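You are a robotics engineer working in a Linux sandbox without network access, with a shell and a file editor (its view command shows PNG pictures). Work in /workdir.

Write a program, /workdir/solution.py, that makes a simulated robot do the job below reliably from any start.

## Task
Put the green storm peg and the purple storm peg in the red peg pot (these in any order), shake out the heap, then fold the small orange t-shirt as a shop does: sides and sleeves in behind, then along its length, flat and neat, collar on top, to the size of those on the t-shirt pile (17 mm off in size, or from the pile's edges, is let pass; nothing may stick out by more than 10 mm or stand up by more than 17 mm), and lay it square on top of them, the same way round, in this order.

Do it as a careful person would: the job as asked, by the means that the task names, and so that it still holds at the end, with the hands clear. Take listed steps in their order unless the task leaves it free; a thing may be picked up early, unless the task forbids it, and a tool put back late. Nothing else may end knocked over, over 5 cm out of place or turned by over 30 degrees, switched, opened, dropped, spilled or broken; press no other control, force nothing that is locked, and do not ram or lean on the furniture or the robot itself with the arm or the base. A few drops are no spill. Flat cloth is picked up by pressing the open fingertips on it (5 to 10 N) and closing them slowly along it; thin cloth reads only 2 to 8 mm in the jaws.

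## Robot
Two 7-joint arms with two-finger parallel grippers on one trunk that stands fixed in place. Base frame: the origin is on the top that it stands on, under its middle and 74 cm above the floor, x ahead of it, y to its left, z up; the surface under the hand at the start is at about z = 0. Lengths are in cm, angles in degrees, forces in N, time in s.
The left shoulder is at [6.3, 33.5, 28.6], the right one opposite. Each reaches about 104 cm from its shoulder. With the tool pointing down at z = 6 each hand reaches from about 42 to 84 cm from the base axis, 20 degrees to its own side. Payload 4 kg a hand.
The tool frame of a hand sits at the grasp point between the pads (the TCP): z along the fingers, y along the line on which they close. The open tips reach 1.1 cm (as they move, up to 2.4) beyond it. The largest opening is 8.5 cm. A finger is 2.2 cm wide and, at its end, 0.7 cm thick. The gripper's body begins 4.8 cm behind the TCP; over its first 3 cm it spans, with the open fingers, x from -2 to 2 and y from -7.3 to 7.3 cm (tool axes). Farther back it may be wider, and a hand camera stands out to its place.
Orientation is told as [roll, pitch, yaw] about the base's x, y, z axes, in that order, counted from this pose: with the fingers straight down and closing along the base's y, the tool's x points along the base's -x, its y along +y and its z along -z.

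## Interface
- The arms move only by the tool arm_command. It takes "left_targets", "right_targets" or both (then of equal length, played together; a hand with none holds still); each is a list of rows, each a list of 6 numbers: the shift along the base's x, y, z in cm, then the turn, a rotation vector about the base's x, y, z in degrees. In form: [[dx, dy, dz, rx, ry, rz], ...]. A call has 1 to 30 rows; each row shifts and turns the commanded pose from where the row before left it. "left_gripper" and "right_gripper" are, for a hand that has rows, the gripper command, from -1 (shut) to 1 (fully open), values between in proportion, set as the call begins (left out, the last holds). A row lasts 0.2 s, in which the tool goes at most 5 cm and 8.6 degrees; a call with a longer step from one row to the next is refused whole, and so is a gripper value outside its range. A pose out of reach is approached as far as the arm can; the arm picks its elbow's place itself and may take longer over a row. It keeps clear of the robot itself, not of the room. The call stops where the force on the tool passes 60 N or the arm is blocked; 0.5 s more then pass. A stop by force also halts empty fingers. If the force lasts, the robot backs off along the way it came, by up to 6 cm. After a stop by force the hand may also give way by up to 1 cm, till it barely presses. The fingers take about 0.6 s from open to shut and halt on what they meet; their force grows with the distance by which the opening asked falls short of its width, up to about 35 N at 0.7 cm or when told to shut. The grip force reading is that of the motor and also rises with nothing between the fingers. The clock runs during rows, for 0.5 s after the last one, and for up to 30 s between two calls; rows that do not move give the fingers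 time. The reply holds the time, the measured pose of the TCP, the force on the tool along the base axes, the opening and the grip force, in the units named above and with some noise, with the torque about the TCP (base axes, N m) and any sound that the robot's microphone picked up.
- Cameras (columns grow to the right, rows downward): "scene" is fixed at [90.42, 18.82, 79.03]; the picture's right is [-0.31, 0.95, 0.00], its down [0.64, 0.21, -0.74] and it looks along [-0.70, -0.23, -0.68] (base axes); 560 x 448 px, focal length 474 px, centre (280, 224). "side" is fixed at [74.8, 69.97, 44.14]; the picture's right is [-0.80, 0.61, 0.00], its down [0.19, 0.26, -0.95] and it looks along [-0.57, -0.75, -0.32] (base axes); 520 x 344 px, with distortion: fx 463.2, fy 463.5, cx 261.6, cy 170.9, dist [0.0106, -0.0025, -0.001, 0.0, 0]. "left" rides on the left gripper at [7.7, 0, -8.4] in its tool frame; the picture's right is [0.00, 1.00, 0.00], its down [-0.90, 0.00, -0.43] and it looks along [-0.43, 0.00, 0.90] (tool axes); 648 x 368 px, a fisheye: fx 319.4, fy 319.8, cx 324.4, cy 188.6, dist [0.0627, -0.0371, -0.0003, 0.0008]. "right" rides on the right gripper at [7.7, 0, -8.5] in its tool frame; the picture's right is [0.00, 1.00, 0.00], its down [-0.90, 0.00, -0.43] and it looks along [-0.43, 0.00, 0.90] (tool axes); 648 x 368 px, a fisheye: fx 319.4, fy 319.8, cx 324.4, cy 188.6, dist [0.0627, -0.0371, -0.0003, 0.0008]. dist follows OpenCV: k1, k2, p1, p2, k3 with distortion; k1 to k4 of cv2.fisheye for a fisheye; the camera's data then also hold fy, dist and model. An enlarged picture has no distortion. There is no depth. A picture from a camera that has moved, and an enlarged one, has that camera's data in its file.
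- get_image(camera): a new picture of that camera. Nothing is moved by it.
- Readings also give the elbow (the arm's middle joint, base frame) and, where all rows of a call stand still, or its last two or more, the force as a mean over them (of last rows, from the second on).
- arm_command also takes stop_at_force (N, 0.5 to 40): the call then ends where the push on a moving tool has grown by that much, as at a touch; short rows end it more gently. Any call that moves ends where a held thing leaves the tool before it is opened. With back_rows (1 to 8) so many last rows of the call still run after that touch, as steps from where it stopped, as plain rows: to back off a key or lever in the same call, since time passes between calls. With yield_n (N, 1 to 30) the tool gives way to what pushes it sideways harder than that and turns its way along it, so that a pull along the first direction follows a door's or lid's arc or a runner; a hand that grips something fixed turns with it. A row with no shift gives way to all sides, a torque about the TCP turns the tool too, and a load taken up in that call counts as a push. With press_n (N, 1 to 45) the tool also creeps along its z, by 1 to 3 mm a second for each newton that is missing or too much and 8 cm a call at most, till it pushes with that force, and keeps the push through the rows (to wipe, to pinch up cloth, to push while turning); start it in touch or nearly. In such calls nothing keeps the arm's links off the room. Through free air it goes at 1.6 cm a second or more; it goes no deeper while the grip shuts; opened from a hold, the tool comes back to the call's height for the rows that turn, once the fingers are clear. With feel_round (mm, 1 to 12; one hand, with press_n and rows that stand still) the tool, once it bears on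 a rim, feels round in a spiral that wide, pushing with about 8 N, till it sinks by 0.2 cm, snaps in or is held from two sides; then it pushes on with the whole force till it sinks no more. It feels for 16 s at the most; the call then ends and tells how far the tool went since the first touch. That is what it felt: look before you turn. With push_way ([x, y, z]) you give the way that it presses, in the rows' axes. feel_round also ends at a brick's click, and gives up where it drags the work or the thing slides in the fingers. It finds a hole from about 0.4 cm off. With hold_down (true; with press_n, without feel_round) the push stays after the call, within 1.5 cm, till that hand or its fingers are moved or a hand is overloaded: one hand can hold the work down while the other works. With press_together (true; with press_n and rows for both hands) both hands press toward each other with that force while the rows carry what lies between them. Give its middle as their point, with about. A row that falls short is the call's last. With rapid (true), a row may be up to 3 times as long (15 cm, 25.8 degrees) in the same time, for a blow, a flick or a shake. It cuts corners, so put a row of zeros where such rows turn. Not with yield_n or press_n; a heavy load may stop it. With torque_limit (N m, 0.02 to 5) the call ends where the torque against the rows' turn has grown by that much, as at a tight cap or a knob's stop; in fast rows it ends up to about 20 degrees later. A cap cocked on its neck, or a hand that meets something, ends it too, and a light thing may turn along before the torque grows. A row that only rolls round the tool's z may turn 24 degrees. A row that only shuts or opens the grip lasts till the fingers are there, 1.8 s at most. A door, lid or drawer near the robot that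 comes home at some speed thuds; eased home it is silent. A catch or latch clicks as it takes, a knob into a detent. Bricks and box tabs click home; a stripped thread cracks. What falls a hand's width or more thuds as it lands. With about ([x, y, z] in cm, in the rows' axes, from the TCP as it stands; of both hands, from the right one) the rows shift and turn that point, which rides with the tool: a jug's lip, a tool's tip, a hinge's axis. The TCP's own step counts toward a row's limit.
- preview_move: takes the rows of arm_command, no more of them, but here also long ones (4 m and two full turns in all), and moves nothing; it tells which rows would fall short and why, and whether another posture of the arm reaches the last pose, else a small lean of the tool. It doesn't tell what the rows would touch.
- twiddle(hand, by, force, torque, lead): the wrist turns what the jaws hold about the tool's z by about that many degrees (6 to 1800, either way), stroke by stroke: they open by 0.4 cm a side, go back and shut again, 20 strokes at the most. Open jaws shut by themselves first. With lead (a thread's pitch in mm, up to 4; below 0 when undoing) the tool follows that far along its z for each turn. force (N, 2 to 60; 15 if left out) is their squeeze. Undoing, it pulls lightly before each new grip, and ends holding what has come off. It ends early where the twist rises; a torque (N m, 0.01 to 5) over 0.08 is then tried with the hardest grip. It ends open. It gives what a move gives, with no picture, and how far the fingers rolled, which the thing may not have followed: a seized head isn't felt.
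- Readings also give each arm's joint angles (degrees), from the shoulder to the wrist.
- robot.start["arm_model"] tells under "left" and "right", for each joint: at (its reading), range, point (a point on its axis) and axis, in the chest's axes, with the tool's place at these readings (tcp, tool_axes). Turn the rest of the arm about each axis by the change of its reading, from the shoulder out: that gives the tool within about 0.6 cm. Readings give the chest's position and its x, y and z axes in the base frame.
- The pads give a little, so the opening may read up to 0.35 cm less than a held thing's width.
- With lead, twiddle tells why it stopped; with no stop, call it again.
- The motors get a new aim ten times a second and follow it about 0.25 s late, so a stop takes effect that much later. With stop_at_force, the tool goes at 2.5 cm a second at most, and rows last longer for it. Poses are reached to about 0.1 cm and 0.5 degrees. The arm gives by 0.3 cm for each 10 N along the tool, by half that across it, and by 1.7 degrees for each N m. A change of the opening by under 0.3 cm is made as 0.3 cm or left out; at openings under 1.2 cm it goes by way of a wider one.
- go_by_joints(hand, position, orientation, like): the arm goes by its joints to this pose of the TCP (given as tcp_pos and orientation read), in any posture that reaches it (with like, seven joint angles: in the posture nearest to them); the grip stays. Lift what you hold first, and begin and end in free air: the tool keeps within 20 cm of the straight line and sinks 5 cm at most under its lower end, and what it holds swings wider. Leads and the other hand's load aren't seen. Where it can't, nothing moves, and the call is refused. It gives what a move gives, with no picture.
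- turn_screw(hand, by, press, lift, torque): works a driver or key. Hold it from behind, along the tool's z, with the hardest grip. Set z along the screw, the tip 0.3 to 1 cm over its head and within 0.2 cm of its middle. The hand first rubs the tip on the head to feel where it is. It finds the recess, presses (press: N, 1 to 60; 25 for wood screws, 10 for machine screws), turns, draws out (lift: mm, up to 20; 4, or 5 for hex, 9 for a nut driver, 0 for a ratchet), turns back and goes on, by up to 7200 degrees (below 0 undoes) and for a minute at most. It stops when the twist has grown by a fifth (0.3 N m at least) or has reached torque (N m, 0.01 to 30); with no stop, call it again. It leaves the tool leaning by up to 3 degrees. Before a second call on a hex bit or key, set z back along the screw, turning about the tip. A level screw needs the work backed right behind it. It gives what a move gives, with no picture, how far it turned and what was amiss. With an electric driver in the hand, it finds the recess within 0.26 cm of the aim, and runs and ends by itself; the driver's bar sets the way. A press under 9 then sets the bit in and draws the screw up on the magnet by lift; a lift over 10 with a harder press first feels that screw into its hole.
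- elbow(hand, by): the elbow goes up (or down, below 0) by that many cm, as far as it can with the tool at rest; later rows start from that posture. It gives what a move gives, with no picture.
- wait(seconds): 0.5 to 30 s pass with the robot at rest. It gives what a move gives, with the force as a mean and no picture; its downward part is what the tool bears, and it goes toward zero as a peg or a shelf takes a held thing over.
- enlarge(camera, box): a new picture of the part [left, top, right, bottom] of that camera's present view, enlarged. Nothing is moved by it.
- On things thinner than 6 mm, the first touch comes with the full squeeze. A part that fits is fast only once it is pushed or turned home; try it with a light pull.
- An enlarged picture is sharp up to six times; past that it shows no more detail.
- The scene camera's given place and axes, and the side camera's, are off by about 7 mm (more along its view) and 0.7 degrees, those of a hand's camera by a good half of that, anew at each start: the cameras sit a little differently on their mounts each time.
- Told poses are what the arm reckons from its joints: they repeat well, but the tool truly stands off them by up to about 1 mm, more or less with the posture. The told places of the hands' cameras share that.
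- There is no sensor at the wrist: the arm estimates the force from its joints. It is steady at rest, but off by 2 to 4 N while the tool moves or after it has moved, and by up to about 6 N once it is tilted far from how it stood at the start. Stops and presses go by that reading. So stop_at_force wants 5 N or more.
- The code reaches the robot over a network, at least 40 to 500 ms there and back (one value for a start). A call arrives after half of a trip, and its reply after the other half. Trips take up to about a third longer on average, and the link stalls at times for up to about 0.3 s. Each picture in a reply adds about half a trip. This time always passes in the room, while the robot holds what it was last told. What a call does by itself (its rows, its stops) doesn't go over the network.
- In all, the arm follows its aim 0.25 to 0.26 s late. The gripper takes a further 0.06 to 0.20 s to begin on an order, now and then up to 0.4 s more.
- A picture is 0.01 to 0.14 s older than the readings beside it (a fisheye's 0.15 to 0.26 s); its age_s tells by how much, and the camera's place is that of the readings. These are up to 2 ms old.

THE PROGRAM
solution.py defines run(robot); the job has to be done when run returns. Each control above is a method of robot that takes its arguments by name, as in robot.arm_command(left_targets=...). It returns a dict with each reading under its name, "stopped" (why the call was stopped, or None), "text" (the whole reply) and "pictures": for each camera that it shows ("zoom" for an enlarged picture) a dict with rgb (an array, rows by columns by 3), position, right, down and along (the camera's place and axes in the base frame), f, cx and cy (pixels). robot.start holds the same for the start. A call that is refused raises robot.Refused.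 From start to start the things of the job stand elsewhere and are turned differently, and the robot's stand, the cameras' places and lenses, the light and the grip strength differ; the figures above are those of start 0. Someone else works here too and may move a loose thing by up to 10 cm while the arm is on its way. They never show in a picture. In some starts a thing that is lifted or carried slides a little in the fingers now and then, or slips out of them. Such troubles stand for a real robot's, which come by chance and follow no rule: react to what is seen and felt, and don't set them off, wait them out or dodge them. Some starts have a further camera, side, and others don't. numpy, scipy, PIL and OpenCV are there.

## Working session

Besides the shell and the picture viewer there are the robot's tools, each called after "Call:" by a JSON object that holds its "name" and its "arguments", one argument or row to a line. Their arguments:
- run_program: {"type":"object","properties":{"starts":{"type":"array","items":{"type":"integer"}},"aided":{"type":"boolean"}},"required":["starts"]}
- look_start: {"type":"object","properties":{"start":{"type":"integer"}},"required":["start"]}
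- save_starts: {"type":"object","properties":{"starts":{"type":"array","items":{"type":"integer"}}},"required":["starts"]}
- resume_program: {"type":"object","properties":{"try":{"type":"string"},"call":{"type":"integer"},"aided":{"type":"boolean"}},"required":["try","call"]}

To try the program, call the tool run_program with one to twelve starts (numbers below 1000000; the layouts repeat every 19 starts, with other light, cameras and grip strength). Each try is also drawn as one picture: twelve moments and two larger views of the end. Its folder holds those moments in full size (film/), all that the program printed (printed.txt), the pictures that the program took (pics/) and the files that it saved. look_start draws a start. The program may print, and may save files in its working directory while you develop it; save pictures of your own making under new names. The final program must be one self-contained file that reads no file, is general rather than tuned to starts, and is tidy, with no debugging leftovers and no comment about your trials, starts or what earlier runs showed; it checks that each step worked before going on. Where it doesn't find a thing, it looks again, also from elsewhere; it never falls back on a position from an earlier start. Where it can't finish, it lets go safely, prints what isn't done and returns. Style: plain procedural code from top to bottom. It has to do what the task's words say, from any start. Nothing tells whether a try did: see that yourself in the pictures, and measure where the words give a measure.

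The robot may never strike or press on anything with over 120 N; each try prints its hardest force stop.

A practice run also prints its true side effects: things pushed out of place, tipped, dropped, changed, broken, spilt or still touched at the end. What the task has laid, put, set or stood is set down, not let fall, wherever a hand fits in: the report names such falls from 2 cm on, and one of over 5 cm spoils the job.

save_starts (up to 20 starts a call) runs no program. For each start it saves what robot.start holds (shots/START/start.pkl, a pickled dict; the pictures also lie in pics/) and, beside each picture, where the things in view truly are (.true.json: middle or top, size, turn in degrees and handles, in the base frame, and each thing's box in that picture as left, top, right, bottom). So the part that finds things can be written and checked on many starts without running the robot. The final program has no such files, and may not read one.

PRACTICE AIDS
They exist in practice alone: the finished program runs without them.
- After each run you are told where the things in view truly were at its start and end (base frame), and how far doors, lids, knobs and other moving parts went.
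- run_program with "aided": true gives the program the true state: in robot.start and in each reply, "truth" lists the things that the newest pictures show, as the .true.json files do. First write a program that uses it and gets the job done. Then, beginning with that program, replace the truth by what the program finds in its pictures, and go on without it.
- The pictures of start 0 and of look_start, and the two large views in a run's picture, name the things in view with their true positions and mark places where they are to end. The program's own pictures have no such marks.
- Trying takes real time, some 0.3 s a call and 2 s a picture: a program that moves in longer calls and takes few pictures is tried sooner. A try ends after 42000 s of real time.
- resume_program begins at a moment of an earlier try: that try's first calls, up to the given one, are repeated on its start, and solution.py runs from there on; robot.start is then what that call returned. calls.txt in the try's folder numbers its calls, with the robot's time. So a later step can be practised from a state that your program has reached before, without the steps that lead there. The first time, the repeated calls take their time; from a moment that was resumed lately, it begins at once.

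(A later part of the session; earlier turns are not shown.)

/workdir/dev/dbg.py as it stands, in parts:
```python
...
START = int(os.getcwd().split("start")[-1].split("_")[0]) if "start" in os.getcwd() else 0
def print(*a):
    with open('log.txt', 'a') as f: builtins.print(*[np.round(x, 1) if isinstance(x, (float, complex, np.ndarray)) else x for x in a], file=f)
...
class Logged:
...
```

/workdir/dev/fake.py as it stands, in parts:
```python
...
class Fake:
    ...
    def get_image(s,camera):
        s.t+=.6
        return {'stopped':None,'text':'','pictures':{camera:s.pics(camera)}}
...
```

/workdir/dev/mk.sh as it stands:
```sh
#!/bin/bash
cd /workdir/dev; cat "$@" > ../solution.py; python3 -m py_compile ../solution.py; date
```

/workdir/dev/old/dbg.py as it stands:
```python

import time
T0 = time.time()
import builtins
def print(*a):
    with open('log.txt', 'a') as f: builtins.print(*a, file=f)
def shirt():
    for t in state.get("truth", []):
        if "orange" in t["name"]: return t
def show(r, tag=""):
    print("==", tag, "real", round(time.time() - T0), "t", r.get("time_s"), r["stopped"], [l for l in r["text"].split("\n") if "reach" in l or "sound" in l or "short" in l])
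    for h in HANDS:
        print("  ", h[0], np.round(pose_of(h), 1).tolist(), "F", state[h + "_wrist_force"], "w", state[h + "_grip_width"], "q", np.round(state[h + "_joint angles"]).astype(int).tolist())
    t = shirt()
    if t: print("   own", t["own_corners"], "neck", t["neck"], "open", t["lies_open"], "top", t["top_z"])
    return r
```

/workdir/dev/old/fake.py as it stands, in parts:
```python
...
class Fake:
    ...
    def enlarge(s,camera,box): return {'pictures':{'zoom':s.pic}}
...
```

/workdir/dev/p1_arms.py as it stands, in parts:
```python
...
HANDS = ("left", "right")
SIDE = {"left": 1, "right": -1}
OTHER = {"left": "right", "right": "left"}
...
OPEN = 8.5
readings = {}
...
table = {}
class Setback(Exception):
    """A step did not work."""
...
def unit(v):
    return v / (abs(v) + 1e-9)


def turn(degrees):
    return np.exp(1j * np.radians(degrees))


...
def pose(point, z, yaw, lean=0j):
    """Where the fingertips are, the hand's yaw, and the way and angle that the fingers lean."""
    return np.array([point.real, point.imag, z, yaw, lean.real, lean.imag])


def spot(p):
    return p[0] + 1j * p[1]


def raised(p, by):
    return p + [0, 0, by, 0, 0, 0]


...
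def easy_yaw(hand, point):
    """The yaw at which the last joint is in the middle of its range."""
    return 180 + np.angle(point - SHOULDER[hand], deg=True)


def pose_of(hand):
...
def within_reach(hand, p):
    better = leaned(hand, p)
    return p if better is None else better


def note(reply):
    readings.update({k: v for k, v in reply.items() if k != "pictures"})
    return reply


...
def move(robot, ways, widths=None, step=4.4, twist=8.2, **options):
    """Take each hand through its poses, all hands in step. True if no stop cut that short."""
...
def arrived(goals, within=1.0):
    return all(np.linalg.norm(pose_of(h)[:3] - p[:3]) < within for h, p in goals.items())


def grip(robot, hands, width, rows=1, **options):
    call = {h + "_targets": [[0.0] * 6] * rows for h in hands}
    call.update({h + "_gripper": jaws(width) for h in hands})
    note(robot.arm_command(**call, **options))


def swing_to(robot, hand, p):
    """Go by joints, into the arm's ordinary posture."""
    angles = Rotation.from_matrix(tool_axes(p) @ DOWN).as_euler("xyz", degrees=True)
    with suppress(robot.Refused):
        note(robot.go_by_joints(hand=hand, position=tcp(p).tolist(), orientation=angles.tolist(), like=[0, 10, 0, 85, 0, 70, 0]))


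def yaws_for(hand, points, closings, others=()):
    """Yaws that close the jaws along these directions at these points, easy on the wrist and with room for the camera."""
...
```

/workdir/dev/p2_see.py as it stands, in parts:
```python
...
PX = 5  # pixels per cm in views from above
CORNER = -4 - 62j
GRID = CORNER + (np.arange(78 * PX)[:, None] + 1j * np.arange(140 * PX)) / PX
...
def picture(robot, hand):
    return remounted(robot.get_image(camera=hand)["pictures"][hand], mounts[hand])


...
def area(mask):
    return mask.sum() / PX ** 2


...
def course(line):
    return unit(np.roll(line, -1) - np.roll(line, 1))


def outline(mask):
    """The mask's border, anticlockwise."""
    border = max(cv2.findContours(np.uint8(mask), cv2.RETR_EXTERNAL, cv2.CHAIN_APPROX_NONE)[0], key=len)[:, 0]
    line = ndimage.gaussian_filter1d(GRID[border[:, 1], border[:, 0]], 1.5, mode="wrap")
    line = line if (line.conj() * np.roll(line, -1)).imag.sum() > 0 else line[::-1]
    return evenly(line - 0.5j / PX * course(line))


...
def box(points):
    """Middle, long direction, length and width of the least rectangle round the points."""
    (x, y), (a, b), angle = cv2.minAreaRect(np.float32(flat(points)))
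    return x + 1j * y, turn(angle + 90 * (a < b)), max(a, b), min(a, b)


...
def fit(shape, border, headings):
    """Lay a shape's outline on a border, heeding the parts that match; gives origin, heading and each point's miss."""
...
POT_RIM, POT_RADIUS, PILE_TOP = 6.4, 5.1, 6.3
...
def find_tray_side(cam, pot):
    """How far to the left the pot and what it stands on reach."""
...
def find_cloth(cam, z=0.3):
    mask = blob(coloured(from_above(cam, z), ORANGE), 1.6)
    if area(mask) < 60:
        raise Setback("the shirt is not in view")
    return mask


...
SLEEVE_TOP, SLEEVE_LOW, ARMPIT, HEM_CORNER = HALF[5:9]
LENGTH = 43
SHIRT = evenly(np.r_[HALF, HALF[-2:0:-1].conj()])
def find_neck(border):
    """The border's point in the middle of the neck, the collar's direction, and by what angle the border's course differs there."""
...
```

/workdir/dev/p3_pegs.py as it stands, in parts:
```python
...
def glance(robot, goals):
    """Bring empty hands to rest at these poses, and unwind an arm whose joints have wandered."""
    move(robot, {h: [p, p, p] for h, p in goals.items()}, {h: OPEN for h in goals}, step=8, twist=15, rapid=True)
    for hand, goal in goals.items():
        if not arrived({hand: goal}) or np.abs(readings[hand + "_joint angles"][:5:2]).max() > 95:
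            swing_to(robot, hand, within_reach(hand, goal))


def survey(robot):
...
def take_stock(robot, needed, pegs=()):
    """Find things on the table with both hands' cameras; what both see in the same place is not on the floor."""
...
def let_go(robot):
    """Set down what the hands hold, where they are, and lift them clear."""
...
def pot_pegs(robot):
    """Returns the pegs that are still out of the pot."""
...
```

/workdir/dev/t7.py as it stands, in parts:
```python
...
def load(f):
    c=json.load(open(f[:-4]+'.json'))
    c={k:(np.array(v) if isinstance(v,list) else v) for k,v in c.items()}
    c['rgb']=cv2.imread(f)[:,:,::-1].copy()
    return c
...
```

```bash
cd /workdir/dev; cat > p4_cloth.py <<'E'

# ---------------------------------------------------------------- handling cloth

PILE_LENGTH, PILE_WIDTH = 22.9, 18.9


def holds_cloth(hand):
    return 0.05 < readings[hand + "_grip_width"] < 2.3


def find_room(robot):
    """Note how far the table is bare between the tray and the pile."""
    take_stock(robot, ("pile", "pot"))
    pile, heading = table["pile"][:2]
    table["left"] = pile.imag - (abs(heading.imag) * PILE_LENGTH + abs(heading.real) * PILE_WIDTH) / 2
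    table["right"] = find_tray_side(picture(robot, "right"), table["pot"])
    table["mid"] = (table["left"] + table["right"]) / 2


def bare(points, margin):
    return ((points.imag > table["right"] + margin - 2) & (points.imag < table["left"] - margin)
            & (points.real > 11) & (points.real < table["edge"] - 0.5))


def look(robot, y):
    glance(robot, {"left": pose(table["edge"] - 26 + 1j * y, 49.8, 180, 14), "right": pose(36 + 1j * (y - 38), 42, 180)})
    return picture(robot, "left")


def come_down(robot, places, width):
    """Bring the fingertips to press on these places."""
    places = {h: within_reach(h, p) for h, p in places.items()}
    places = {h: raised(p, 0.6 + 1.5 * np.sin(np.radians(abs(spot(p[4:]))))) for h, p in places.items()}
    move(robot, {h: [raised(p, 10), raised(p, 10), p] for h, p in places.items()}, {h: width for h in places}, step=[8, 8, 3], twist=15, rapid=True)
    if not arrived(places, 1.5):
        raise Setback("a place on the shirt is out of reach")
    grip(robot, places, width, 2, press_n=7)


def pinch(robot, places, width):
    come_down(robot, places, width)
    grip(robot, places, 0, 2, press_n=7)
    if not all(holds_cloth(h) for h in places):
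        raise Setback("a pinch missed the cloth")


def carry(robot, ways, holding=None, **options):
    if not move(robot, ways, **options) or not all(holds_cloth(h) for h in holding or ways):
        raise Setback("the cloth was lost or held up on the way")


def release(robot, hands, width=3.5, away=0j):
    here = {h: pose_of(h) for h in hands}
    move(robot, {h: [p, p, p, p + [away.real, away.imag, 5, 0, 0, 0], p + [away.real, away.imag, 12, 0, 0, 0]] for h, p in here.items()},
         {h: width for h in hands}, step=[1, 1, 1, 2.5, 4.4])


def drag(robot, pulls):
    """Slide the cloth over the table under pressed fingertips; each hand has a start and an end."""
    yaws = {h: np.clip(180, *(easy_yaw(h, a) + np.array([-60, 60]))) for h, (a, _) in pulls.items()}
    come_down(robot, {h: pose(a, 0, yaws[h]) for h, (a, _) in pulls.items()}, 2)
    move(robot, {h: [pose_of(h) + pose(b - a, 0, 0)] for h, (a, b) in pulls.items()}, step=2, press_n=7)
    move(robot, {h: [raised(pose_of(h), 12)] for h in pulls})


# ---------------------------------------------------------------- shaking out

def inward(mask, point):
    return unit(GRID[mask & (abs(GRID - point) < 5)].mean() - point)


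def take_tip(robot, hand, mask, score):
    """Pinch the cloth where its border scores best; gives the place, and the yaw that turns the cloth toward the other hand."""
    border = outline(mask)
    tip = border[(score(border) - 100 * ~bare(border, 3)).argmax()]
    way = inward(mask, tip)
    yaw = yaws_for(hand, [tip], [way])[0]
    pinch(robot, {hand: pose(tip + 1.2 * way, 0, yaw)}, 4)
    yaw += np.angle(-1j * SIDE[hand] / way, deg=True)
    return tip, np.clip(yaw, 45 - 25 * SIDE[hand], 315 - 25 * SIDE[hand])


def shake_out(robot, hand, mask, score, rounds):
    """Hang the shirt from one tip after another, each the farthest from the last, till it is held by a sleeve and a hem corner."""
    x, mid, yaws = table["edge"] - 17, table["mid"], {}
    glance(robot, {OTHER[hand]: pose(36 + 1j * (mid - 40 * SIDE[hand]), 36, 180)})
    _, yaws[hand] = take_tip(robot, hand, mask, score)
    for _ in range(rounds):
        other, side, yaw = OTHER[hand], SIDE[hand], yaws[hand]
        top, aside = pose(x + 1j * (mid - 18 * side), 58, yaw, -40j * side), pose(34 + 1j * (mid - 42 * side), 36, 180)
        carry(robot, {hand: [raised(pose_of(hand), 0.5), raised(pose_of(hand), 1), pose(x + 1j * mid, 48, yaw, -30j * side), top],
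                      other: [pose_of(other), pose_of(other), aside, aside]}, [hand], widths={other: OPEN})
        if hand == "left" or rounds == 1:
            carry(robot, {hand: [raised(top, -12), top, raised(top, -12), top, top]}, step=14, rapid=True)
        held = x + 1j * (mid + 21.5 * side)
        carry(robot, {hand: [pose(held, 13, yaw, -35j * side)], other: [pose(x - 8 + 1j * (mid - 14 * side), 36, 180, 14)]}, [hand], step=4)
        tip, yaws[other] = take_tip(robot, other, find_cloth(picture(robot, other)), lambda p: abs(p - held) * ((held - p).imag * side > 0))
        hand = other

    def stretched(x, z, span, lean):
        return {h: pose(x + 1j * (mid + SIDE[h] * span / 2), z, yaws[h], -1j * SIDE[h] * lean) for h in HANDS}

    carry(robot, {h: [p] for h, p in stretched(table["edge"] - 9, 33, abs(tip - held), 25).items()})
    move(robot, {h: [p] for h, p in stretched(table["edge"] - 9, 33, 55, 25).items()}, step=0.5, stop_at_force=6)
    span = min((pose_of("left") - pose_of("right"))[1] - 2, table["left"] - table["right"] - 5)
    print("span", span, abs(tip - held))
    way = [stretched(table["edge"] - 5, 30, span, 20), stretched(table["edge"] - 33.5, 4, span, 0)]
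    carry(robot, {h: [p[h] for p in way] for h in HANDS}, step=3.5)
    release(robot, HANDS)


def lay_out(robot, mask):
    """Lift the shirt by the top edges of its sleeves and lay it down with the collar over the table's edge."""
    border = outline(mask)
    neck, heading, misfit = find_neck(border)
    print("neck", border[neck], np.angle(heading, deg=True), misfit)
    if misfit > 14 or heading.real < 0.2:
        raise Setback("the shirt's neck does not show")
    places, yaws, spans = {}, {}, {}
    for h in HANDS:
        edge = np.roll(border, -neck)[SIDE[h] * np.arange(66)]
        ahead = course(border)[(neck + SIDE[h] * np.arange(66)) % len(border)] / heading
        tip = 36 + np.append(np.angle(ahead[36:] / 1j, deg=True) * SIDE[h] > 85, True).argmax()
        k = min(tip - 5, V["walk"])
        while k > 30 and not bare(edge[k] + 1.5j * ahead[k] * heading, 3):
            k -= 1
        way = 1j * unit(ahead[k - 3:k + 3].sum()) * heading
        pair = yaws_for(h, [edge[k], 40 + 1j * (table["mid"] + 20 * SIDE[h])], [way, -turn(25 * SIDE[h])], [table["pile"][0]])
        places[h], yaws[h], spans[h] = pose(edge[k] + 1.3 * way, 0, pair[0]), pair[1], SHIRT[k].imag - 1.5
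        print(h, "tip", tip, "k", k, edge[k], np.angle(way, deg=True), pair)
    pinch(robot, places, 4)
    y, end = lane(), table["edge"] - 1.5

    def hung(x, z, lean):
        return {h: pose(x + 1j * (y + SIDE[h] * spans[h]), z, yaws[h], -1j * SIDE[h] * lean) for h in HANDS}

    carry(robot, {h: [raised(pose_of(h), 10), hung(34, 44, 20)[h]] for h in HANDS})
    way = [hung(24, 42, 20), hung(34, 46, 20), hung(24, 42, 20), hung(24, 42, 20)]
    carry(robot, {h: [p[h] for p in way] for h in HANDS}, step=11, rapid=True)
    way = [hung(max(end - 35, 17), 40, 15), hung(max(end - 35, 17), 37, 15), hung(end - 3, 4.5, 0), hung(end, 1.5, 0)]
    carry(robot, {h: [p[h] for p in way] for h in HANDS}, step=3.5)
    release(robot, HANDS)


def lane():
    """Where the open shirt has room, as near as may be straight ahead of the robot."""
    spare = max(0, (table["left"] - table["right"]) / 2 - 26)
    return np.clip(0, table["mid"] - spare, table["mid"] + spare)


def home():
    """Where the middle of the shirt's top edge is to lie."""
    return max(table["edge"] - 0.5, 11.5 + LENGTH) + 1j * lane()


def corner_of(border, way):
    return border[(border / way).real.argmax()]


def pull_straight(robot, mask):
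    border = outline(mask)
    pulls = {}
    for h in HANDS:
        inside = 3 - 3j * SIDE[h]
        pulls[h] = corner_of(border, -1 + 0.6j * SIDE[h]) + inside, home() + sided(HEM_CORNER, SIDE[h]) + inside + 0.4j * SIDE[h]
    print("pulls", *pulls["left"], *pulls["right"])
    drag(robot, pulls)


def sided(point, side):
    return point.real + 1j * side * point.imag


# ---------------------------------------------------------------- folding

def fold_over(robot, ends, lean, rise=0.6, height=1.2):
    """Carry what the hands hold in an arc to these ends."""
    ways = {}
    for h, end in ends.items():
        start = pose_of(h)
        line = end - spot(start)
        ways[h] = [pose(spot(start) + line * (1 - np.cos(np.pi * t)) / 2, start[2] + height * t + (1 + rise * abs(line) / 2) * np.sin(np.pi * t),
                        start[3], spot(start[4:]) * (1 - t) - unit(line) * lean * t) for t in np.linspace(0, 1, 7)[1:]]
    carry(robot, ways, step=3.5)
    release(robot, ends, 3, 2 * unit(line))


def fold_side(robot, hand, origin, heading, crease):
    """Fold the hand's side of the shirt onto its back, along a line this far from the middle."""
    side = SIDE[hand]
    bites = {hand: -15 + 20.6j, OTHER[hand]: -LENGTH + 1.8 + 14j}
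    if V["across"]:
        bites = {hand: -15.3 + 21.2j, OTHER[hand]: -LENGTH + 1.3 + 14.4j}
    points = {h: origin + heading * sided(b, side) for h, b in bites.items()}
    closing = heading * (1j if V["across"] else 1)
    pinch(robot, {h: pose(p, 0, yaws_for(h, [p], [closing], [table["pile"][0]])[0]) for h, p in points.items()}, 3)
    ends = {h: origin + heading * sided(b.real + 1j * (2 * crease - b.imag + V["slack"]), side) for h, b in bites.items()}
    fold_over(robot, ends, V["lean"])


def side_line(border, origin, heading, side):
    """How far from the middle the shirt's side runs, near the shoulder and near the hem."""
    own = (border - origin) / heading
    own = own[(own.imag * side > 3) & (own.real < -6) & (own.real > 4 - LENGTH)]
    return np.polyval(np.polyfit(own.real, own.imag * side, 1), [-8, 4 - LENGTH])


def fold_hem(robot, mask):
    middle, heading, length, width = box(outline(mask))
    heading *= np.sign(heading.real)
    print("strip", middle, np.angle(heading, deg=True), length, width)
    hem = middle - heading * length / 2
    bites = {h: 1.2 + 1j * SIDE[h] * (width / 2 - 2.6) for h in HANDS}
    pinch(robot, {h: pose(hem + heading * b, 0.3, 180 + np.angle(heading, deg=True) + 70 * SIDE[h]) for h, b in bites.items()}, 4)
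    fold_over(robot, {h: hem + heading * (2 * (length - PILE_LENGTH) - b.conjugate() - V["hem"]) for h, b in bites.items()}, 30, 0.75, 2)


def lay_on_pile(robot, mask):
    middle, heading, length, width = box(outline(mask))
    if abs(heading.real) < 0.7:
        heading, length, width = heading * 1j, width, length
    heading *= np.sign(heading.real)
    print("folded", middle, np.angle(heading, deg=True), length, width)
    pile, collar = table["pile"][:2]
    across = {h: 1j * SIDE[h] * (width / 2 - 2.4) for h in HANDS}
    pinch(robot, {h: pose(middle + heading * (across[h] + 1.5 - length / 2), 0.8, 270 + np.angle(heading, deg=True)) for h in HANDS}, V["bite"])

    def held(point, z, way):
        return {h: pose(point + way * across[h], z, 270 + np.angle(way, deg=True)) for h in HANDS}

    end = pile - collar * (length / 2 - 1.5)
    way = [held(middle - 3 * heading, 16, heading), held(middle + 2 * heading, 33, heading), held(end + 22 * collar, PILE_TOP + 26, -collar)]
    carry(robot, {h: [p[h] for p in way] for h in HANDS}, step=3.5)
    way = [held(end + 21 * collar, PILE_TOP + 21, -collar), held(end + 2 * collar, PILE_TOP + 3.5, -collar), held(end, PILE_TOP + 1, -collar)]
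    carry(robot, {h: [p[h] for p in way] for h in HANDS}, step=2.5)
    robot.get_image(camera="scene")
    release(robot, HANDS, V["bite"], -1.0 * collar)
E
cat > r_all.py <<'E'


V = [dict(walk=52, across=0, lean=0, slack=2.5, hem=2, bite=5),
     dict(walk=44, across=1, lean=0, slack=2.5, hem=2, bite=6),
     dict(walk=52, across=0, lean=40, slack=1.5, hem=2, bite=4),
     dict(walk=44, across=1, lean=30, slack=2.0, hem=2, bite=5),
     dict(walk=52, across=1, lean=30, slack=2.0, hem=2, bite=6),
     dict(walk=44, across=0, lean=40, slack=1.5, hem=2, bite=4)][START // 19 % 6]


def seen(robot, y, shape, z=0.3):
    cam = look(robot, y)
    mask = find_cloth(cam, z)
    origin, heading, miss = fit(shape, outline(mask), [1])
    print("fit", origin, np.angle(heading, deg=True), "area", area(mask), "miss", np.percentile(miss, [50, 80, 95, 100]))
    return mask, origin, heading


def run(robot):
    robot = Logged(robot)
    note(robot.start)
    print(V)
    survey(robot)
    print("left out", pot_pegs(robot))
    find_room(robot)
    print(table, mounts)
    for attempt in range(3):
        try:
            mask = find_cloth(look(robot, table["mid"]))
            shake_out(robot, "right", mask, lambda p: abs(p - GRID[mask].mean()), 3)
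            lay_out(robot, find_cloth(look(robot, table["mid"])))
            break
        except Setback as trouble:
            print("SETBACK", trouble)
            let_go(robot)
    try:
        pull_straight(robot, find_cloth(look(robot, lane())))
        mask, origin, heading = seen(robot, lane(), SHIRT)
        fold_side(robot, "right", origin, heading, 9.3)
        mask, origin, heading = seen(robot, lane(), SHIRT[SHIRT.imag > -5])
        print("right side", side_line(outline(mask), origin, heading, -1))
        if origin.imag > 3:
            a, b = origin + heading * (-37 - 6j), origin + heading * (-9 - 6j)
            drag(robot, {"left": (a, home().real - 37 - 6j), "right": (b, home().real - 9 - 6j)})
            mask, origin, heading = seen(robot, 0, SHIRT[SHIRT.imag > -5])
        first = side_line(outline(mask), origin, heading, -1)
        print("right side", first)
        fold_side(robot, "left", origin, heading, np.clip(18.6 - first.mean(), 8, 11))
        mask = find_cloth(look(robot, origin.imag), 0.7)
        print("sides", side_line(outline(mask), origin, heading, 1), side_line(outline(mask), origin, heading, -1))
        fold_hem(robot, mask)
        take_stock(robot, ("pile",))
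        lay_on_pile(robot, find_cloth(look(robot, origin.imag), 1.2))
    except Setback as trouble:
        print("SETBACK", trouble)
        let_go(robot)
    pile = table["pile"][0]
    glance(robot, {"right": pose(36 - 10j, 40, 180), "left": pose(pile - 8, 32, 180)})
    picture(robot, "left")
    glance(robot, {"left": pose(pile - 15j, 22, 90, 30j)})
    picture(robot, "left")
E
./mk.sh p1_arms.py p2_see.py p3_pegs.py p4_cloth.py dbg.py r_all.py
cat > f2.py <<'E'
from fake import *
sys.path.insert(0,'/workdir'); import solution as S
from solution import *
if os.path.exists('log.txt'): os.remove('log.txt')
def poly(p):
    m=np.zeros(GRID.shape,np.uint8); q=(p-CORNER)*PX
    cv2.fillPoly(m,[np.int32(np.c_[q.imag,q.real])],1); return m>0
for edge,left,right,pile,head in ((52.5,38.5,-12,34.5+49.5j,188),(58,26.2,-21.5,40.5+37.3j,189),(55,36,-18,35.2+49.3j,159),(53,30,-27,32.6+43.3j,203)):
    r=Fake(6,lambda c:load('../runs/004_start6/pics/'+('006_right' if c=='right' else '007_left')+'.png'))
    r.get_image0=r.get_image; r.get_image=lambda camera: r.get_image0('left' if camera=='scene' else camera)
    R=Logged(r); S.note(r.start)
    S.table.update(edge=edge,left=left,right=right,mid=(left+right)/2,pile=(pile,turn(head)),pot=25+1j*(right-7)); mid=S.table['mid']
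    S.print('#########',edge,mid)
    S.swing_to(R,"left", pose(40 + 35j, 38, 150)); S.swing_to(R,"right", pose(40 - 25j, 38, 210))
    heap=abs(GRID-32-1j*mid)<10
    S.find_cloth=lambda cam,z=0: poly(edge-17+1j*mid+np.array([20j,4,-20j,-4]))
    look(R,mid); shake_out(R,'right',heap,lambda p:p.real,3)
    h=turn(-38.6); o=edge-33.5+1j*(mid-22)-h*sided(SLEEVE_TOP,-1)
    look(R,mid); lay_out(R,poly(o+h*SHIRT))
    look(R,lane()); pull_straight(R,poly(home()+8+SHIRT))
    look(R,lane()); fold_side(R,'right',home(),1+0j,9.3)
    o=home().real+0j
    look(R,lane()); drag(R,{"left": (home()-37-6j, o - 37 - 6j), "right": (home()-9-6j, o - 9 - 6j)})
    look(R,0); fold_side(R,'left',o,1+0j,9.3)
    look(R,0); fold_hem(R,poly(o+np.array([9.4j,-9.4j,-43-9.4j,-43+9.4j])))
    look(R,0); lay_on_pile(R,poly(o+np.array([9.4j,-9.4j,-23-9.4j,-23+9.4j])))
    S.print('time',r.t)
E
python3 f2.py; grep -E "short|####|time|tip|neck|pulls" log.txt | cut -c1-200
```

```text
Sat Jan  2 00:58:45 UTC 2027
######### 52.5 13.2
6 take_tip/pinch/come_down/move t 19.9 real 0   R[40.7,13.1,0.6,269.3,0,0.0] w4.0 F[0,0,0] q[40,56,-25,76,26,54,18]
7 take_tip/pinch/come_down/grip t 21.0 real 0   R[40.7,13.1,0.6,269.3,0,0.0] w4.0 F[0,0,0] q[40,56,-25,76,26,54,18]
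8 shake_out/take_tip/pinch/grip t 22.1 real 0   R[40.7,13.1,0.6,269.3,0,0.0] w0.3 F[0,0,0] q[40,56,-25,76,26,54,18]
12 take_tip/pinch/come_down/move t 33.4 real 0   L[35.5,31.7,0.6,177.7,0,-0.0] w4.0 F[0,0,0] q[1,32,-2,135,5,14,-5]
13 take_tip/pinch/come_down/grip t 34.5 real 0   L[35.5,31.7,0.6,177.7,0,-0.0] w4.0 F[0,0,0] q[1,32,-2,135,5,14,-5]
14 shake_out/take_tip/pinch/grip t 35.6 real 0   L[35.5,31.7,0.6,177.7,0,-0.0] w0.3 F[0,0,0] q[1,32,-2,135,5,14,-5]
19 take_tip/pinch/come_down/move t 48.6 real 0   R[35.4,-5.4,0.6,180.7,-0,0.0] w4.0 F[0,0,0] q[21,43,-32,114,40,35,-80]
20 take_tip/pinch/come_down/grip t 49.7 real 0   R[35.4,-5.4,0.6,180.7,-0,0.0] w4.0 F[0,0,0] q[21,43,-32,114,40,35,-80]
21 shake_out/take_tip/pinch/grip t 50.8 real 0   R[35.4,-5.4,0.6,180.7,-0,0.0] w0.3 F[0,0,0] q[21,43,-32,114,40,35,-80]
25 take_tip/pinch/come_down/move t 62.1 real 0   L[35.5,31.7,0.6,177.7,-0,-0.0] w4.0 F[0,0,0] q[-10,33,-16,134,33,16,-33]
26 take_tip/pinch/come_down/grip t 63.2 real 0   L[35.5,31.7,0.6,177.7,-0,-0.0] w4.0 F[0,0,0] q[-10,33,-16,134,33,16,-33]
27 shake_out/take_tip/pinch/grip t 64.3 real 0   L[35.5,31.7,0.6,177.7,-0,-0.0] w0.3 F[0,0,0] q[-10,33,-16,134,33,16,-33]
neck (42+4.1j) -38.8 3.6
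left tip 57 k 52 (49.5+27.6j) 174.7 [ 84.7 115. ]
right tip 56 k 51 (21.2-8.1j) 109.2 [199.2 245. ]
pulls (22.3+25j) (14.5+25.8j) (22.4+1j) (14.5+0.7j)
time 197.8
######### 58 2.3
6 take_tip/pinch/come_down/move t 20.1 real 1   R[40.7,1.9,0.6,267.1,0,0.0] w4.0 F[0,0,0] q[33,47,-20,96,22,41,23]
7 take_tip/pinch/come_down/grip t 21.2 real 1   R[40.7,1.9,0.6,267.1,0,0.0] w4.0 F[0,0,0] q[33,47,-20,96,22,41,23]
8 shake_out/take_tip/pinch/grip t 22.3 real 1   R[40.7,1.9,0.6,267.1,0,0.0] w0.3 F[0,0,0] q[33,47,-20,96,22,41,23]
12 take_tip/pinch/come_down/move t 33.6 real 1   L[41.1,20.7,0.6,177.7,-0,-0.0] w4.0 F[0,0,0] q[8,37,-15,120,22,25,-38]
13 take_tip/pinch/come_down/grip t 34.7 real 1   L[41.1,20.7,0.6,177.7,-0,-0.0] w4.0 F[0,0,0] q[8,37,-15,120,22,25,-38]
14 shake_out/take_tip/pinch/grip t 35.8 real 1   L[41.1,20.7,0.6,177.7,-0,-0.0] w0.3 F[0,0,0] q[8,37,-15,120,22,25,-38]
19 take_tip/pinch/come_down/move t 48.8 real 1   R[41,-16.4,0.6,180.7,-0,0.0] w4.0 F[0,0,0] q[8,40,-24,117,32,30,-55]
20 take_tip/pinch/come_down/grip t 49.9 real 1   R[41,-16.4,0.6,180.7,-0,0.0] w4.0 F[0,0,0] q[8,40,-24,117,32,30,-55]
21 shake_out/take_tip/pinch/grip t 51.0 real 1   R[41,-16.4,0.6,180.7,-0,0.0] w0.3 F[0,0,0] q[8,40,-24,117,32,30,-55]
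25 take_tip/pinch/come_down/move t 62.3 real 1   L[41.1,20.7,0.6,177.7,-0,0.0] w4.0 F[0,0,0] q[-133,-44,-134,120,-52,39,36]
26 take_tip/pinch/come_down/grip t 63.4 real 1   L[41.1,20.7,0.6,177.7,-0,0.0] w4.0 F[0,0,0] q[-133,-44,-134,120,-52,39,36]
27 shake_out/take_tip/pinch/grip t 64.5 real 1   L[41.1,20.7,0.6,177.7,-0,0.0] w0.3 F[0,0,0] q[-133,-44,-134,120,-52,39,36]
neck (47.6-6.8j) -38.4 2.8
left tip 57 k 52 (54.9+16.7j) 172.5 [ 82.5 115. ]
right tip 57 k 52 (26.3-19.2j) 109.0 [199. 245.]
pulls (25.3+14j) (17.5+14.9j) (25.4-10j) (17.5-10.2j)
time 189.8
######### 55 9.0
6 take_tip/pinch/come_down/move t 19.9 real 2   R[40.7,8.9,0.6,269,0,0.0] w4.0 F[0,0,0] q[37,52,-23,84,25,48,20]
7 take_tip/pinch/come_down/grip t 21.0 real 2   R[40.7,8.9,0.6,269,0,0.0] w4.0 F[0,0,0] q[37,52,-23,84,25,48,20]
8 shake_out/take_tip/pinch/grip t 22.1 real 2   R[40.7,8.9,0.6,269,0,0.0] w0.3 F[0,0,0] q[37,52,-23,84,25,48,20]
12 take_tip/pinch/come_down/move t 33.4 real 2   L[38.1,27.5,0.6,177.7,0,-0.0] w4.0 F[0,0,0] q[4,34,-8,129,14,18,-21]
13 take_tip/pinch/come_down/grip t 34.5 real 2   L[38.1,27.5,0.6,177.7,0,-0.0] w4.0 F[0,0,0] q[4,34,-8,129,14,18,-21]
14 shake_out/take_tip/pinch/grip t 35.6 real 2   L[38.1,27.5,0.6,177.7,0,-0.0] w0.3 F[0,0,0] q[4,34,-8,129,14,18,-21]
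19 take_tip/pinch/come_down/move t 48.6 real 2   R[38,-9.6,0.6,180.7,-0,0.0] w4.0 F[0,0,0] q[16,42,-29,115,37,33,-70]
20 take_tip/pinch/come_down/grip t 49.7 real 2   R[38,-9.6,0.6,180.7,-0,0.0] w4.0 F[0,0,0] q[16,42,-29,115,37,33,-70]
21 shake_out/take_tip/pinch/grip t 50.8 real 2   R[38,-9.6,0.6,180.7,-0,0.0] w0.3 F[0,0,0] q[16,42,-29,115,37,33,-70]
25 take_tip/pinch/come_down/move t 62.1 real 2   L[38.1,27.5,0.6,177.7,-0,-0.0] w4.0 F[0,0,0] q[-15,39,-33,128,50,27,-56]
26 take_tip/pinch/come_down/grip t 63.2 real 2   L[38.1,27.5,0.6,177.7,-0,-0.0] w4.0 F[0,0,0] q[-15,39,-33,128,50,27,-56]
27 shake_out/take_tip/pinch/grip t 64.3 real 2   L[38.1,27.5,0.6,177.7,-0,-0.0] w0.3 F[0,0,0] q[-15,39,-33,128,50,27,-56]
neck (44.6+0.1j) -38.3 4.6
left tip 56 k 51 (51.9+23.1j) 172.5 [ 82.5 115. ]
right tip 57 k 52 (23.4-12.5j) 109.2 [199.2 245. ]
pulls (22.4+20.1j) (14.5+20.6j) (22.4-4.4j) (14.5-4.6j)
time 191.6
######### 53 1.5
6 take_tip/pinch/come_down/move t 20.1 real 3   R[40.7,1.4,0.6,269.5,0,0.0] w4.0 F[0,0,0] q[32,47,-20,97,22,40,26]
7 take_tip/pinch/come_down/grip t 21.2 real 3   R[40.7,1.4,0.6,269.5,0,0.0] w4.0 F[0,0,0] q[32,47,-20,97,22,40,26]
8 shake_out/take_tip/pinch/grip t 22.3 real 3   R[40.7,1.4,0.6,269.5,0,0.0] w0.3 F[0,0,0] q[32,47,-20,97,22,40,26]
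12 take_tip/pinch/come_down/move t 33.6 real 3   L[36.1,19.9,0.6,177.7,-0,-0.0] w4.0 F[0,0,0] q[10,35,-17,128,29,21,-50]
13 take_tip/pinch/come_down/grip t 34.7 real 3   L[36.1,19.9,0.6,177.7,-0,-0.0] w4.0 F[0,0,0] q[10,35,-17,128,29,21,-50]
14 shake_out/take_tip/pinch/grip t 35.8 real 3   L[36.1,19.9,0.6,177.7,-0,-0.0] w0.3 F[0,0,0] q[10,35,-17,128,29,21,-50]
19 take_tip/pinch/come_down/move t 48.8 real 3   R[36,-17.2,0.6,180.7,-0,0.0] w4.0 F[0,0,0] q[10,37,-24,126,37,24,-63]
20 take_tip/pinch/come_down/grip t 49.9 real 3   R[36,-17.2,0.6,180.7,-0,0.0] w4.0 F[0,0,0] q[10,37,-24,126,37,24,-63]
21 shake_out/take_tip/pinch/grip t 51.0 real 3   R[36,-17.2,0.6,180.7,-0,0.0] w0.3 F[0,0,0] q[10,37,-24,126,37,24,-63]
25 take_tip/pinch/come_down/move t 62.3 real 4   L[36.1,19.9,0.6,177.7,-0,0.0] w4.0 F[0,0,0] q[-119,-48,-119,127,-65,46,47]
26 take_tip/pinch/come_down/grip t 63.4 real 4   L[36.1,19.9,0.6,177.7,-0,0.0] w4.0 F[0,0,0] q[-119,-48,-119,127,-65,46,47]
27 shake_out/take_tip/pinch/grip t 64.5 real 4   L[36.1,19.9,0.6,177.7,-0,0.0] w0.3 F[0,0,0] q[-119,-48,-119,127,-65,46,47]
neck (42.6-7.5j) -38.3 4.5
left tip 56 k 51 (49.9+15.6j) 172.7 [ 82.7 115. ]
right tip 57 k 52 (21.3-20.1j) 109.6 [199.6 245. ]
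pulls (22.4+12.1j) (14.5+12.6j) (22.4-12.4j) (14.5-12.6j)
time 190.4
```

```bash
cd /workdir/dev; cat >> dbg.py <<'E'
def snap(robot, point, size=70):
    cam = robot.start["pictures"]["scene"]
    d = np.array([point.real, point.imag, 2]) - cam["position"]
    u, v = cam["cx"] + cam["f"] * (d @ cam["right"]) / (d @ cam["along"]), cam["cy"] + cam["f"] * (d @ cam["down"]) / (d @ cam["along"])
    r = size / 2 * cam["f"] / (d @ cam["along"])
    H, W = cam["rgb"].shape[:2]
    with suppress(robot.Refused):
        robot.enlarge(camera="scene", box=[int(max(0, u - r)), int(max(0, v - r * .7)), int(min(W, u + r)), int(min(H, v + r * .7))])
_release, _look = release, look
def release(robot, hands, *a):
    snap(robot, 35 + 1j * np.mean([pose_of(h)[1] for h in hands]), 60)
    _release(robot, hands, *a)
def look(robot, y):
    cam = _look(robot, y)
    snap(robot, 35 + 1j * y, 60)
    return cam
E
sed -i '/robot.get_image(camera="scene")/d' p4_cloth.py
./mk.sh p1_arms.py p2_see.py p3_pegs.py p4_cloth.py dbg.py r_all.py; python3 -c "
import pickle; c=pickle.load(open('/workdir/shots/3/start.pkl','rb'))['pictures']['scene']; print({k:(type(v),v if k!='rgb' else v.shape) for k,v in c.items()})"
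```

```text
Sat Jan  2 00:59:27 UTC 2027
{'position': (<class 'numpy.ndarray'>, array([107.82,  39.13, 102.22])), 'right': (<class 'numpy.ndarray'>, array([-0.3944,  0.9189,  0.    ])), 'down': (<class 'numpy.ndarray'>, array([ 0.6167,  0.2647, -0.7414])), 'along': (<class 'numpy.ndarray'>, array([-0.6813, -0.2924, -0.6711])), 'f': (<class 'float'>, 615.4), 'cx': (<class 'float'>, 280.0), 'cy': (<class 'float'>, 224.0), 'age_s': (<class 'float'>, 0.052), 'rgb': (<class 'numpy.ndarray'>, (448, 560, 3))}
```

Call:
{"name": "run_program", "arguments": {
  "starts": [6,34,38,70,94,104],
  "aided": true
}}

```text
start 6: the program ran to its end; ended at 370 s after 196 calls; force stops 0; side effects: none; picture: runs/009_start6/film.png
truly, at the start (base frame, cm): green storm peg middle [37.5, -32.2, 1.2], turned -78.0 degrees; red peg pot middle [21.3, -33.8, 3.4], turned -174.0 degrees; purple storm peg middle [31.5, -32.8, 1.2], turned -92.0 degrees; small orange t-shirt middle [29.2, -1.8, 3.0], its own corners (two of the hem, then the upper outer ends) [[30.0, -8.9, 0.2], [29.4, -3.4, 0.1], [39.4, 1.8, 0.1], [21.7, -7.8, 0.1]], the middle of its top edge [31.9, 6.8, 0.4], 20% lying open; peg tray middle [28.0, -33.1, 0.6], turned 96.0 degrees
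truly, at the end (base frame, cm): green storm peg middle [21.8, -33.9, 1.6], turned -4.0 degrees; red peg pot middle [21.7, -33.8, 3.4], turned -176.0 degrees; purple storm peg middle [21.5, -33.7, 3.2], turned 177.0 degrees; small orange t-shirt middle [21.5, 0.5, 1.0], its own corners (two of the hem, then the upper outer ends) [[38.3, 7.9, 0.3], [12.3, 18.9, 1.2], [30.2, 7.4, 0.1], [22.2, -19.1, 1.6]], the middle of its top edge [22.9, -13.5, 0.2], 44% lying open; folded yellow t-shirt middle [32.6, 43.3, 5.2], turned 113.0 degrees; folded green t-shirt middle [33.2, 43.5, 3.1], turned 114.0 degrees; folded blue t-shirt middle [32.0, 43.9, 1.0], turned 112.0 degrees

start 34: the program ran to its end; ended at 260 s after 147 calls; force stops 0; side effects: none; picture: runs/009_start34/film.png
truly, at the start (base frame, cm): green storm peg middle [43.2, -25.4, 1.2], turned -104.0 degrees; red peg pot middle [27.9, -19.8, 3.4], turned 160.0 degrees; purple storm peg middle [37.5, -23.4, 1.2], turned -118.0 degrees; small orange t-shirt middle [36.8, 1.4, 3.0], its own corners (two of the hem, then the upper outer ends) [[36.0, 8.5, 0.2], [36.6, 3.0, 0.1], [26.6, -2.2, 0.1], [44.3, 7.4, 0.1]], the middle of its top edge [34.1, -7.2, 0.4], 20% lying open; peg tray middle [34.3, -22.1, 0.6], turned 70.0 degrees; folded yellow t-shirt middle [34.5, 49.5, 5.2], turned 98.0 degrees; folded green t-shirt middle [35.1, 49.5, 3.1], turned 99.0 degrees; folded blue t-shirt middle [33.7, 49.5, 1.0], turned 96.0 degrees
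truly, at the end (base frame, cm): green storm peg middle [26.9, -17.7, 1.6], turned -140.0 degrees; red peg pot middle [27.8, -19.3, 3.4], turned 166.0 degrees; purple storm peg middle [27.2, -17.7, 3.2], turned -146.0 degrees; small orange t-shirt middle [35.9, 2.1, 0.8], its own corners (two of the hem, then the upper outer ends) [[13.4, -2.9, 1.5], [17.1, 13.7, 0.8], [39.6, 7.0, 1.4], [46.4, 5.0, 1.9]], the middle of its top edge [55.1, 0.9, 0.4], 54% lying open; folded yellow t-shirt middle [34.5, 49.5, 5.2], turned 98.0 degrees; folded green t-shirt middle [35.1, 49.5, 3.1], turned 99.0 degrees; folded blue t-shirt middle [33.7, 49.5, 1.0], turned 96.0 degrees; peg tray middle [34.3, -22.2, 0.6], turned 70.0 degrees

start 38: the program ran to its end; ended at 422 s after 208 calls; force stops 0; side effects: none; picture: runs/009_start38/film.png
truly, at the start (base frame, cm): green storm peg middle [48.3, -31.7, 1.2], turned -92.0 degrees; red peg pot middle [32.2, -29.5, 3.4], turned 172.0 degrees; purple storm peg middle [42.4, -30.9, 1.2], turned -106.0 degrees; small orange t-shirt middle [36.8, -3.6, 3.0], its own corners (two of the hem, then the upper outer ends) [[36.0, 3.5, 0.2], [36.6, -2.0, 0.1], [26.6, -7.2, 0.1], [44.3, 2.4, 0.1]], the middle of its top edge [34.1, -12.2, 0.4], 20% lying open; peg tray middle [38.9, -30.4, 0.6], turned 82.0 degrees
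truly, at the end (base frame, cm): green storm peg middle [32.7, -29.3, 1.6], turned -171.0 degrees; red peg pot middle [32.2, -29.5, 3.4], turned 172.0 degrees; purple storm peg middle [32.4, -29.4, 3.2], turned -174.0 degrees; small orange t-shirt middle [36.7, 1.5, 0.5], its own corners (two of the hem, then the upper outer ends) [[15.1, -14.1, 0.2], [14.5, 17.4, 1.0], [48.4, 24.5, 0.8], [50.6, -12.5, 3.0]], the middle of its top edge [54.8, 0.5, 0.2], 88% lying open; folded yellow t-shirt middle [37.2, 46.9, 5.2], turned 85.0 degrees; folded green t-shirt middle [37.8, 46.8, 3.1], turned 86.0 degrees; folded blue t-shirt middle [36.8, 48.0, 1.0], turned 84.0 degrees

start 70: the program ran to its end; ended at 352 s after 185 calls; force stops 0; side effects: none; picture: runs/009_start70/film.png
truly, at the start (base frame, cm): green storm peg middle [39.4, -27.9, 1.2], turned -99.0 degrees; red peg pot middle [23.6, -23.6, 3.4], turned 165.0 degrees; purple storm peg middle [33.6, -26.3, 1.2], turned -113.0 degrees; small orange t-shirt middle [31.8, 1.4, 3.0], its own corners (two of the hem, then the upper outer ends) [[31.0, 8.5, 0.2], [31.6, 3.0, 0.1], [21.6, -2.2, 0.1], [39.3, 7.4, 0.1]], the middle of its top edge [29.1, -7.2, 0.4], 20% lying open; peg tray middle [30.2, -25.4, 0.6], turned 75.0 degrees
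truly, at the end (base frame, cm): green storm peg middle [23.2, -23.6, 1.6], turned -152.0 degrees; red peg pot middle [23.6, -23.5, 3.4], turned 165.0 degrees; purple storm peg middle [23.6, -23.4, 3.2], turned -149.0 degrees; small orange t-shirt middle [32.6, 3.0, 0.8], its own corners (two of the hem, then the upper outer ends) [[10.3, -0.1, 1.3], [15.5, 15.4, 1.0], [39.4, 8.9, 1.7], [38.3, 1.4, 1.7]], the middle of its top edge [51.8, -0.1, 0.5], 53% lying open; folded yellow t-shirt middle [28.3, 50.4, 5.2], turned 71.0 degrees; folded green t-shirt middle [28.8, 50.2, 3.1], turned 72.0 degrees; folded blue t-shirt middle [28.2, 51.1, 1.0], turned 69.0 degrees

start 94: the program ran to its end; ended at 358 s after 187 calls; force stops 0; side effects: none; picture: runs/009_start94/film.png
truly, at the start (base frame, cm): green storm peg middle [44.8, -28.3, 1.2], turned -65.0 degrees; red peg pot middle [29.4, -33.6, 3.4], turned -161.0 degrees; purple storm peg middle [39.1, -30.3, 1.2], turned -79.0 degrees; small orange t-shirt middle [34.2, -6.8, 3.0], its own corners (two of the hem, then the upper outer ends) [[35.0, -13.9, 0.2], [34.4, -8.4, 0.1], [44.4, -3.2, 0.1], [26.7, -12.8, 0.1]], the middle of its top edge [36.9, 1.8, 0.4], 20% lying open; peg tray middle [35.8, -31.4, 0.6], turned 109.0 degrees
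truly, at the end (base frame, cm): green storm peg middle [29.2, -33.6, 1.6], turned -3.0 degrees; red peg pot middle [29.4, -33.6, 3.4], turned -161.0 degrees; purple storm peg middle [29.4, -33.8, 3.2], turned 1.0 degrees; small orange t-shirt middle [28.3, 2.7, 1.0], its own corners (two of the hem, then the upper outer ends) [[47.1, -11.0, 0.2], [44.8, 19.6, 0.4], [15.0, 17.9, 0.1], [13.5, -13.9, 0.8]], the middle of its top edge [27.3, 2.2, 0.6], 61% lying open; folded yellow t-shirt middle [40.5, 37.3, 5.2], turned 99.0 degrees; folded green t-shirt middle [41.1, 37.3, 3.1], turned 100.0 degrees; folded blue t-shirt middle [39.7, 37.2, 1.0], turned 97.0 degrees

start 104: the program ran to its end; ended at 337 s after 179 calls; force stops 0; side effects: none; picture: runs/009_start104/film.png
truly, at the start (base frame, cm): green storm peg middle [41.4, -28.4, 1.2], turned -91.0 degrees; red peg pot middle [25.2, -26.3, 3.4], turned 173.0 degrees; purple storm peg middle [35.4, -27.6, 1.2], turned -105.0 degrees; small orange t-shirt middle [29.2, 3.1, 3.0], its own corners (two of the hem, then the upper outer ends) [[30.0, -3.9, 0.2], [29.4, 1.6, 0.1], [39.4, 6.8, 0.1], [21.7, -2.8, 0.1]], the middle of its top edge [31.9, 11.8, 0.4], 20% lying open; peg tray middle [31.9, -27.2, 0.6], turned 83.0 degrees
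truly, at the end (base frame, cm): green storm peg middle [25.6, -24.4, 1.6], turned -167.0 degrees; red peg pot middle [25.4, -24.5, 3.4], turned 169.0 degrees; purple storm peg middle [25.5, -24.6, 3.2], turned -167.0 degrees; small orange t-shirt middle [33.2, 8.5, 0.7], its own corners (two of the hem, then the upper outer ends) [[11.9, 21.1, 0.2], [12.4, -2.6, 1.3], [41.5, 5.1, 4.4], [45.2, 28.5, 1.4]], the middle of its top edge [50.9, 4.7, 0.2], 69% lying open; folded yellow t-shirt middle [32.3, 51.1, 5.2], turned 120.0 degrees; folded green t-shirt middle [32.9, 51.3, 3.1], turned 121.0 degrees; folded blue t-shirt middle [31.7, 51.8, 1.0], turned 118.0 degrees
```

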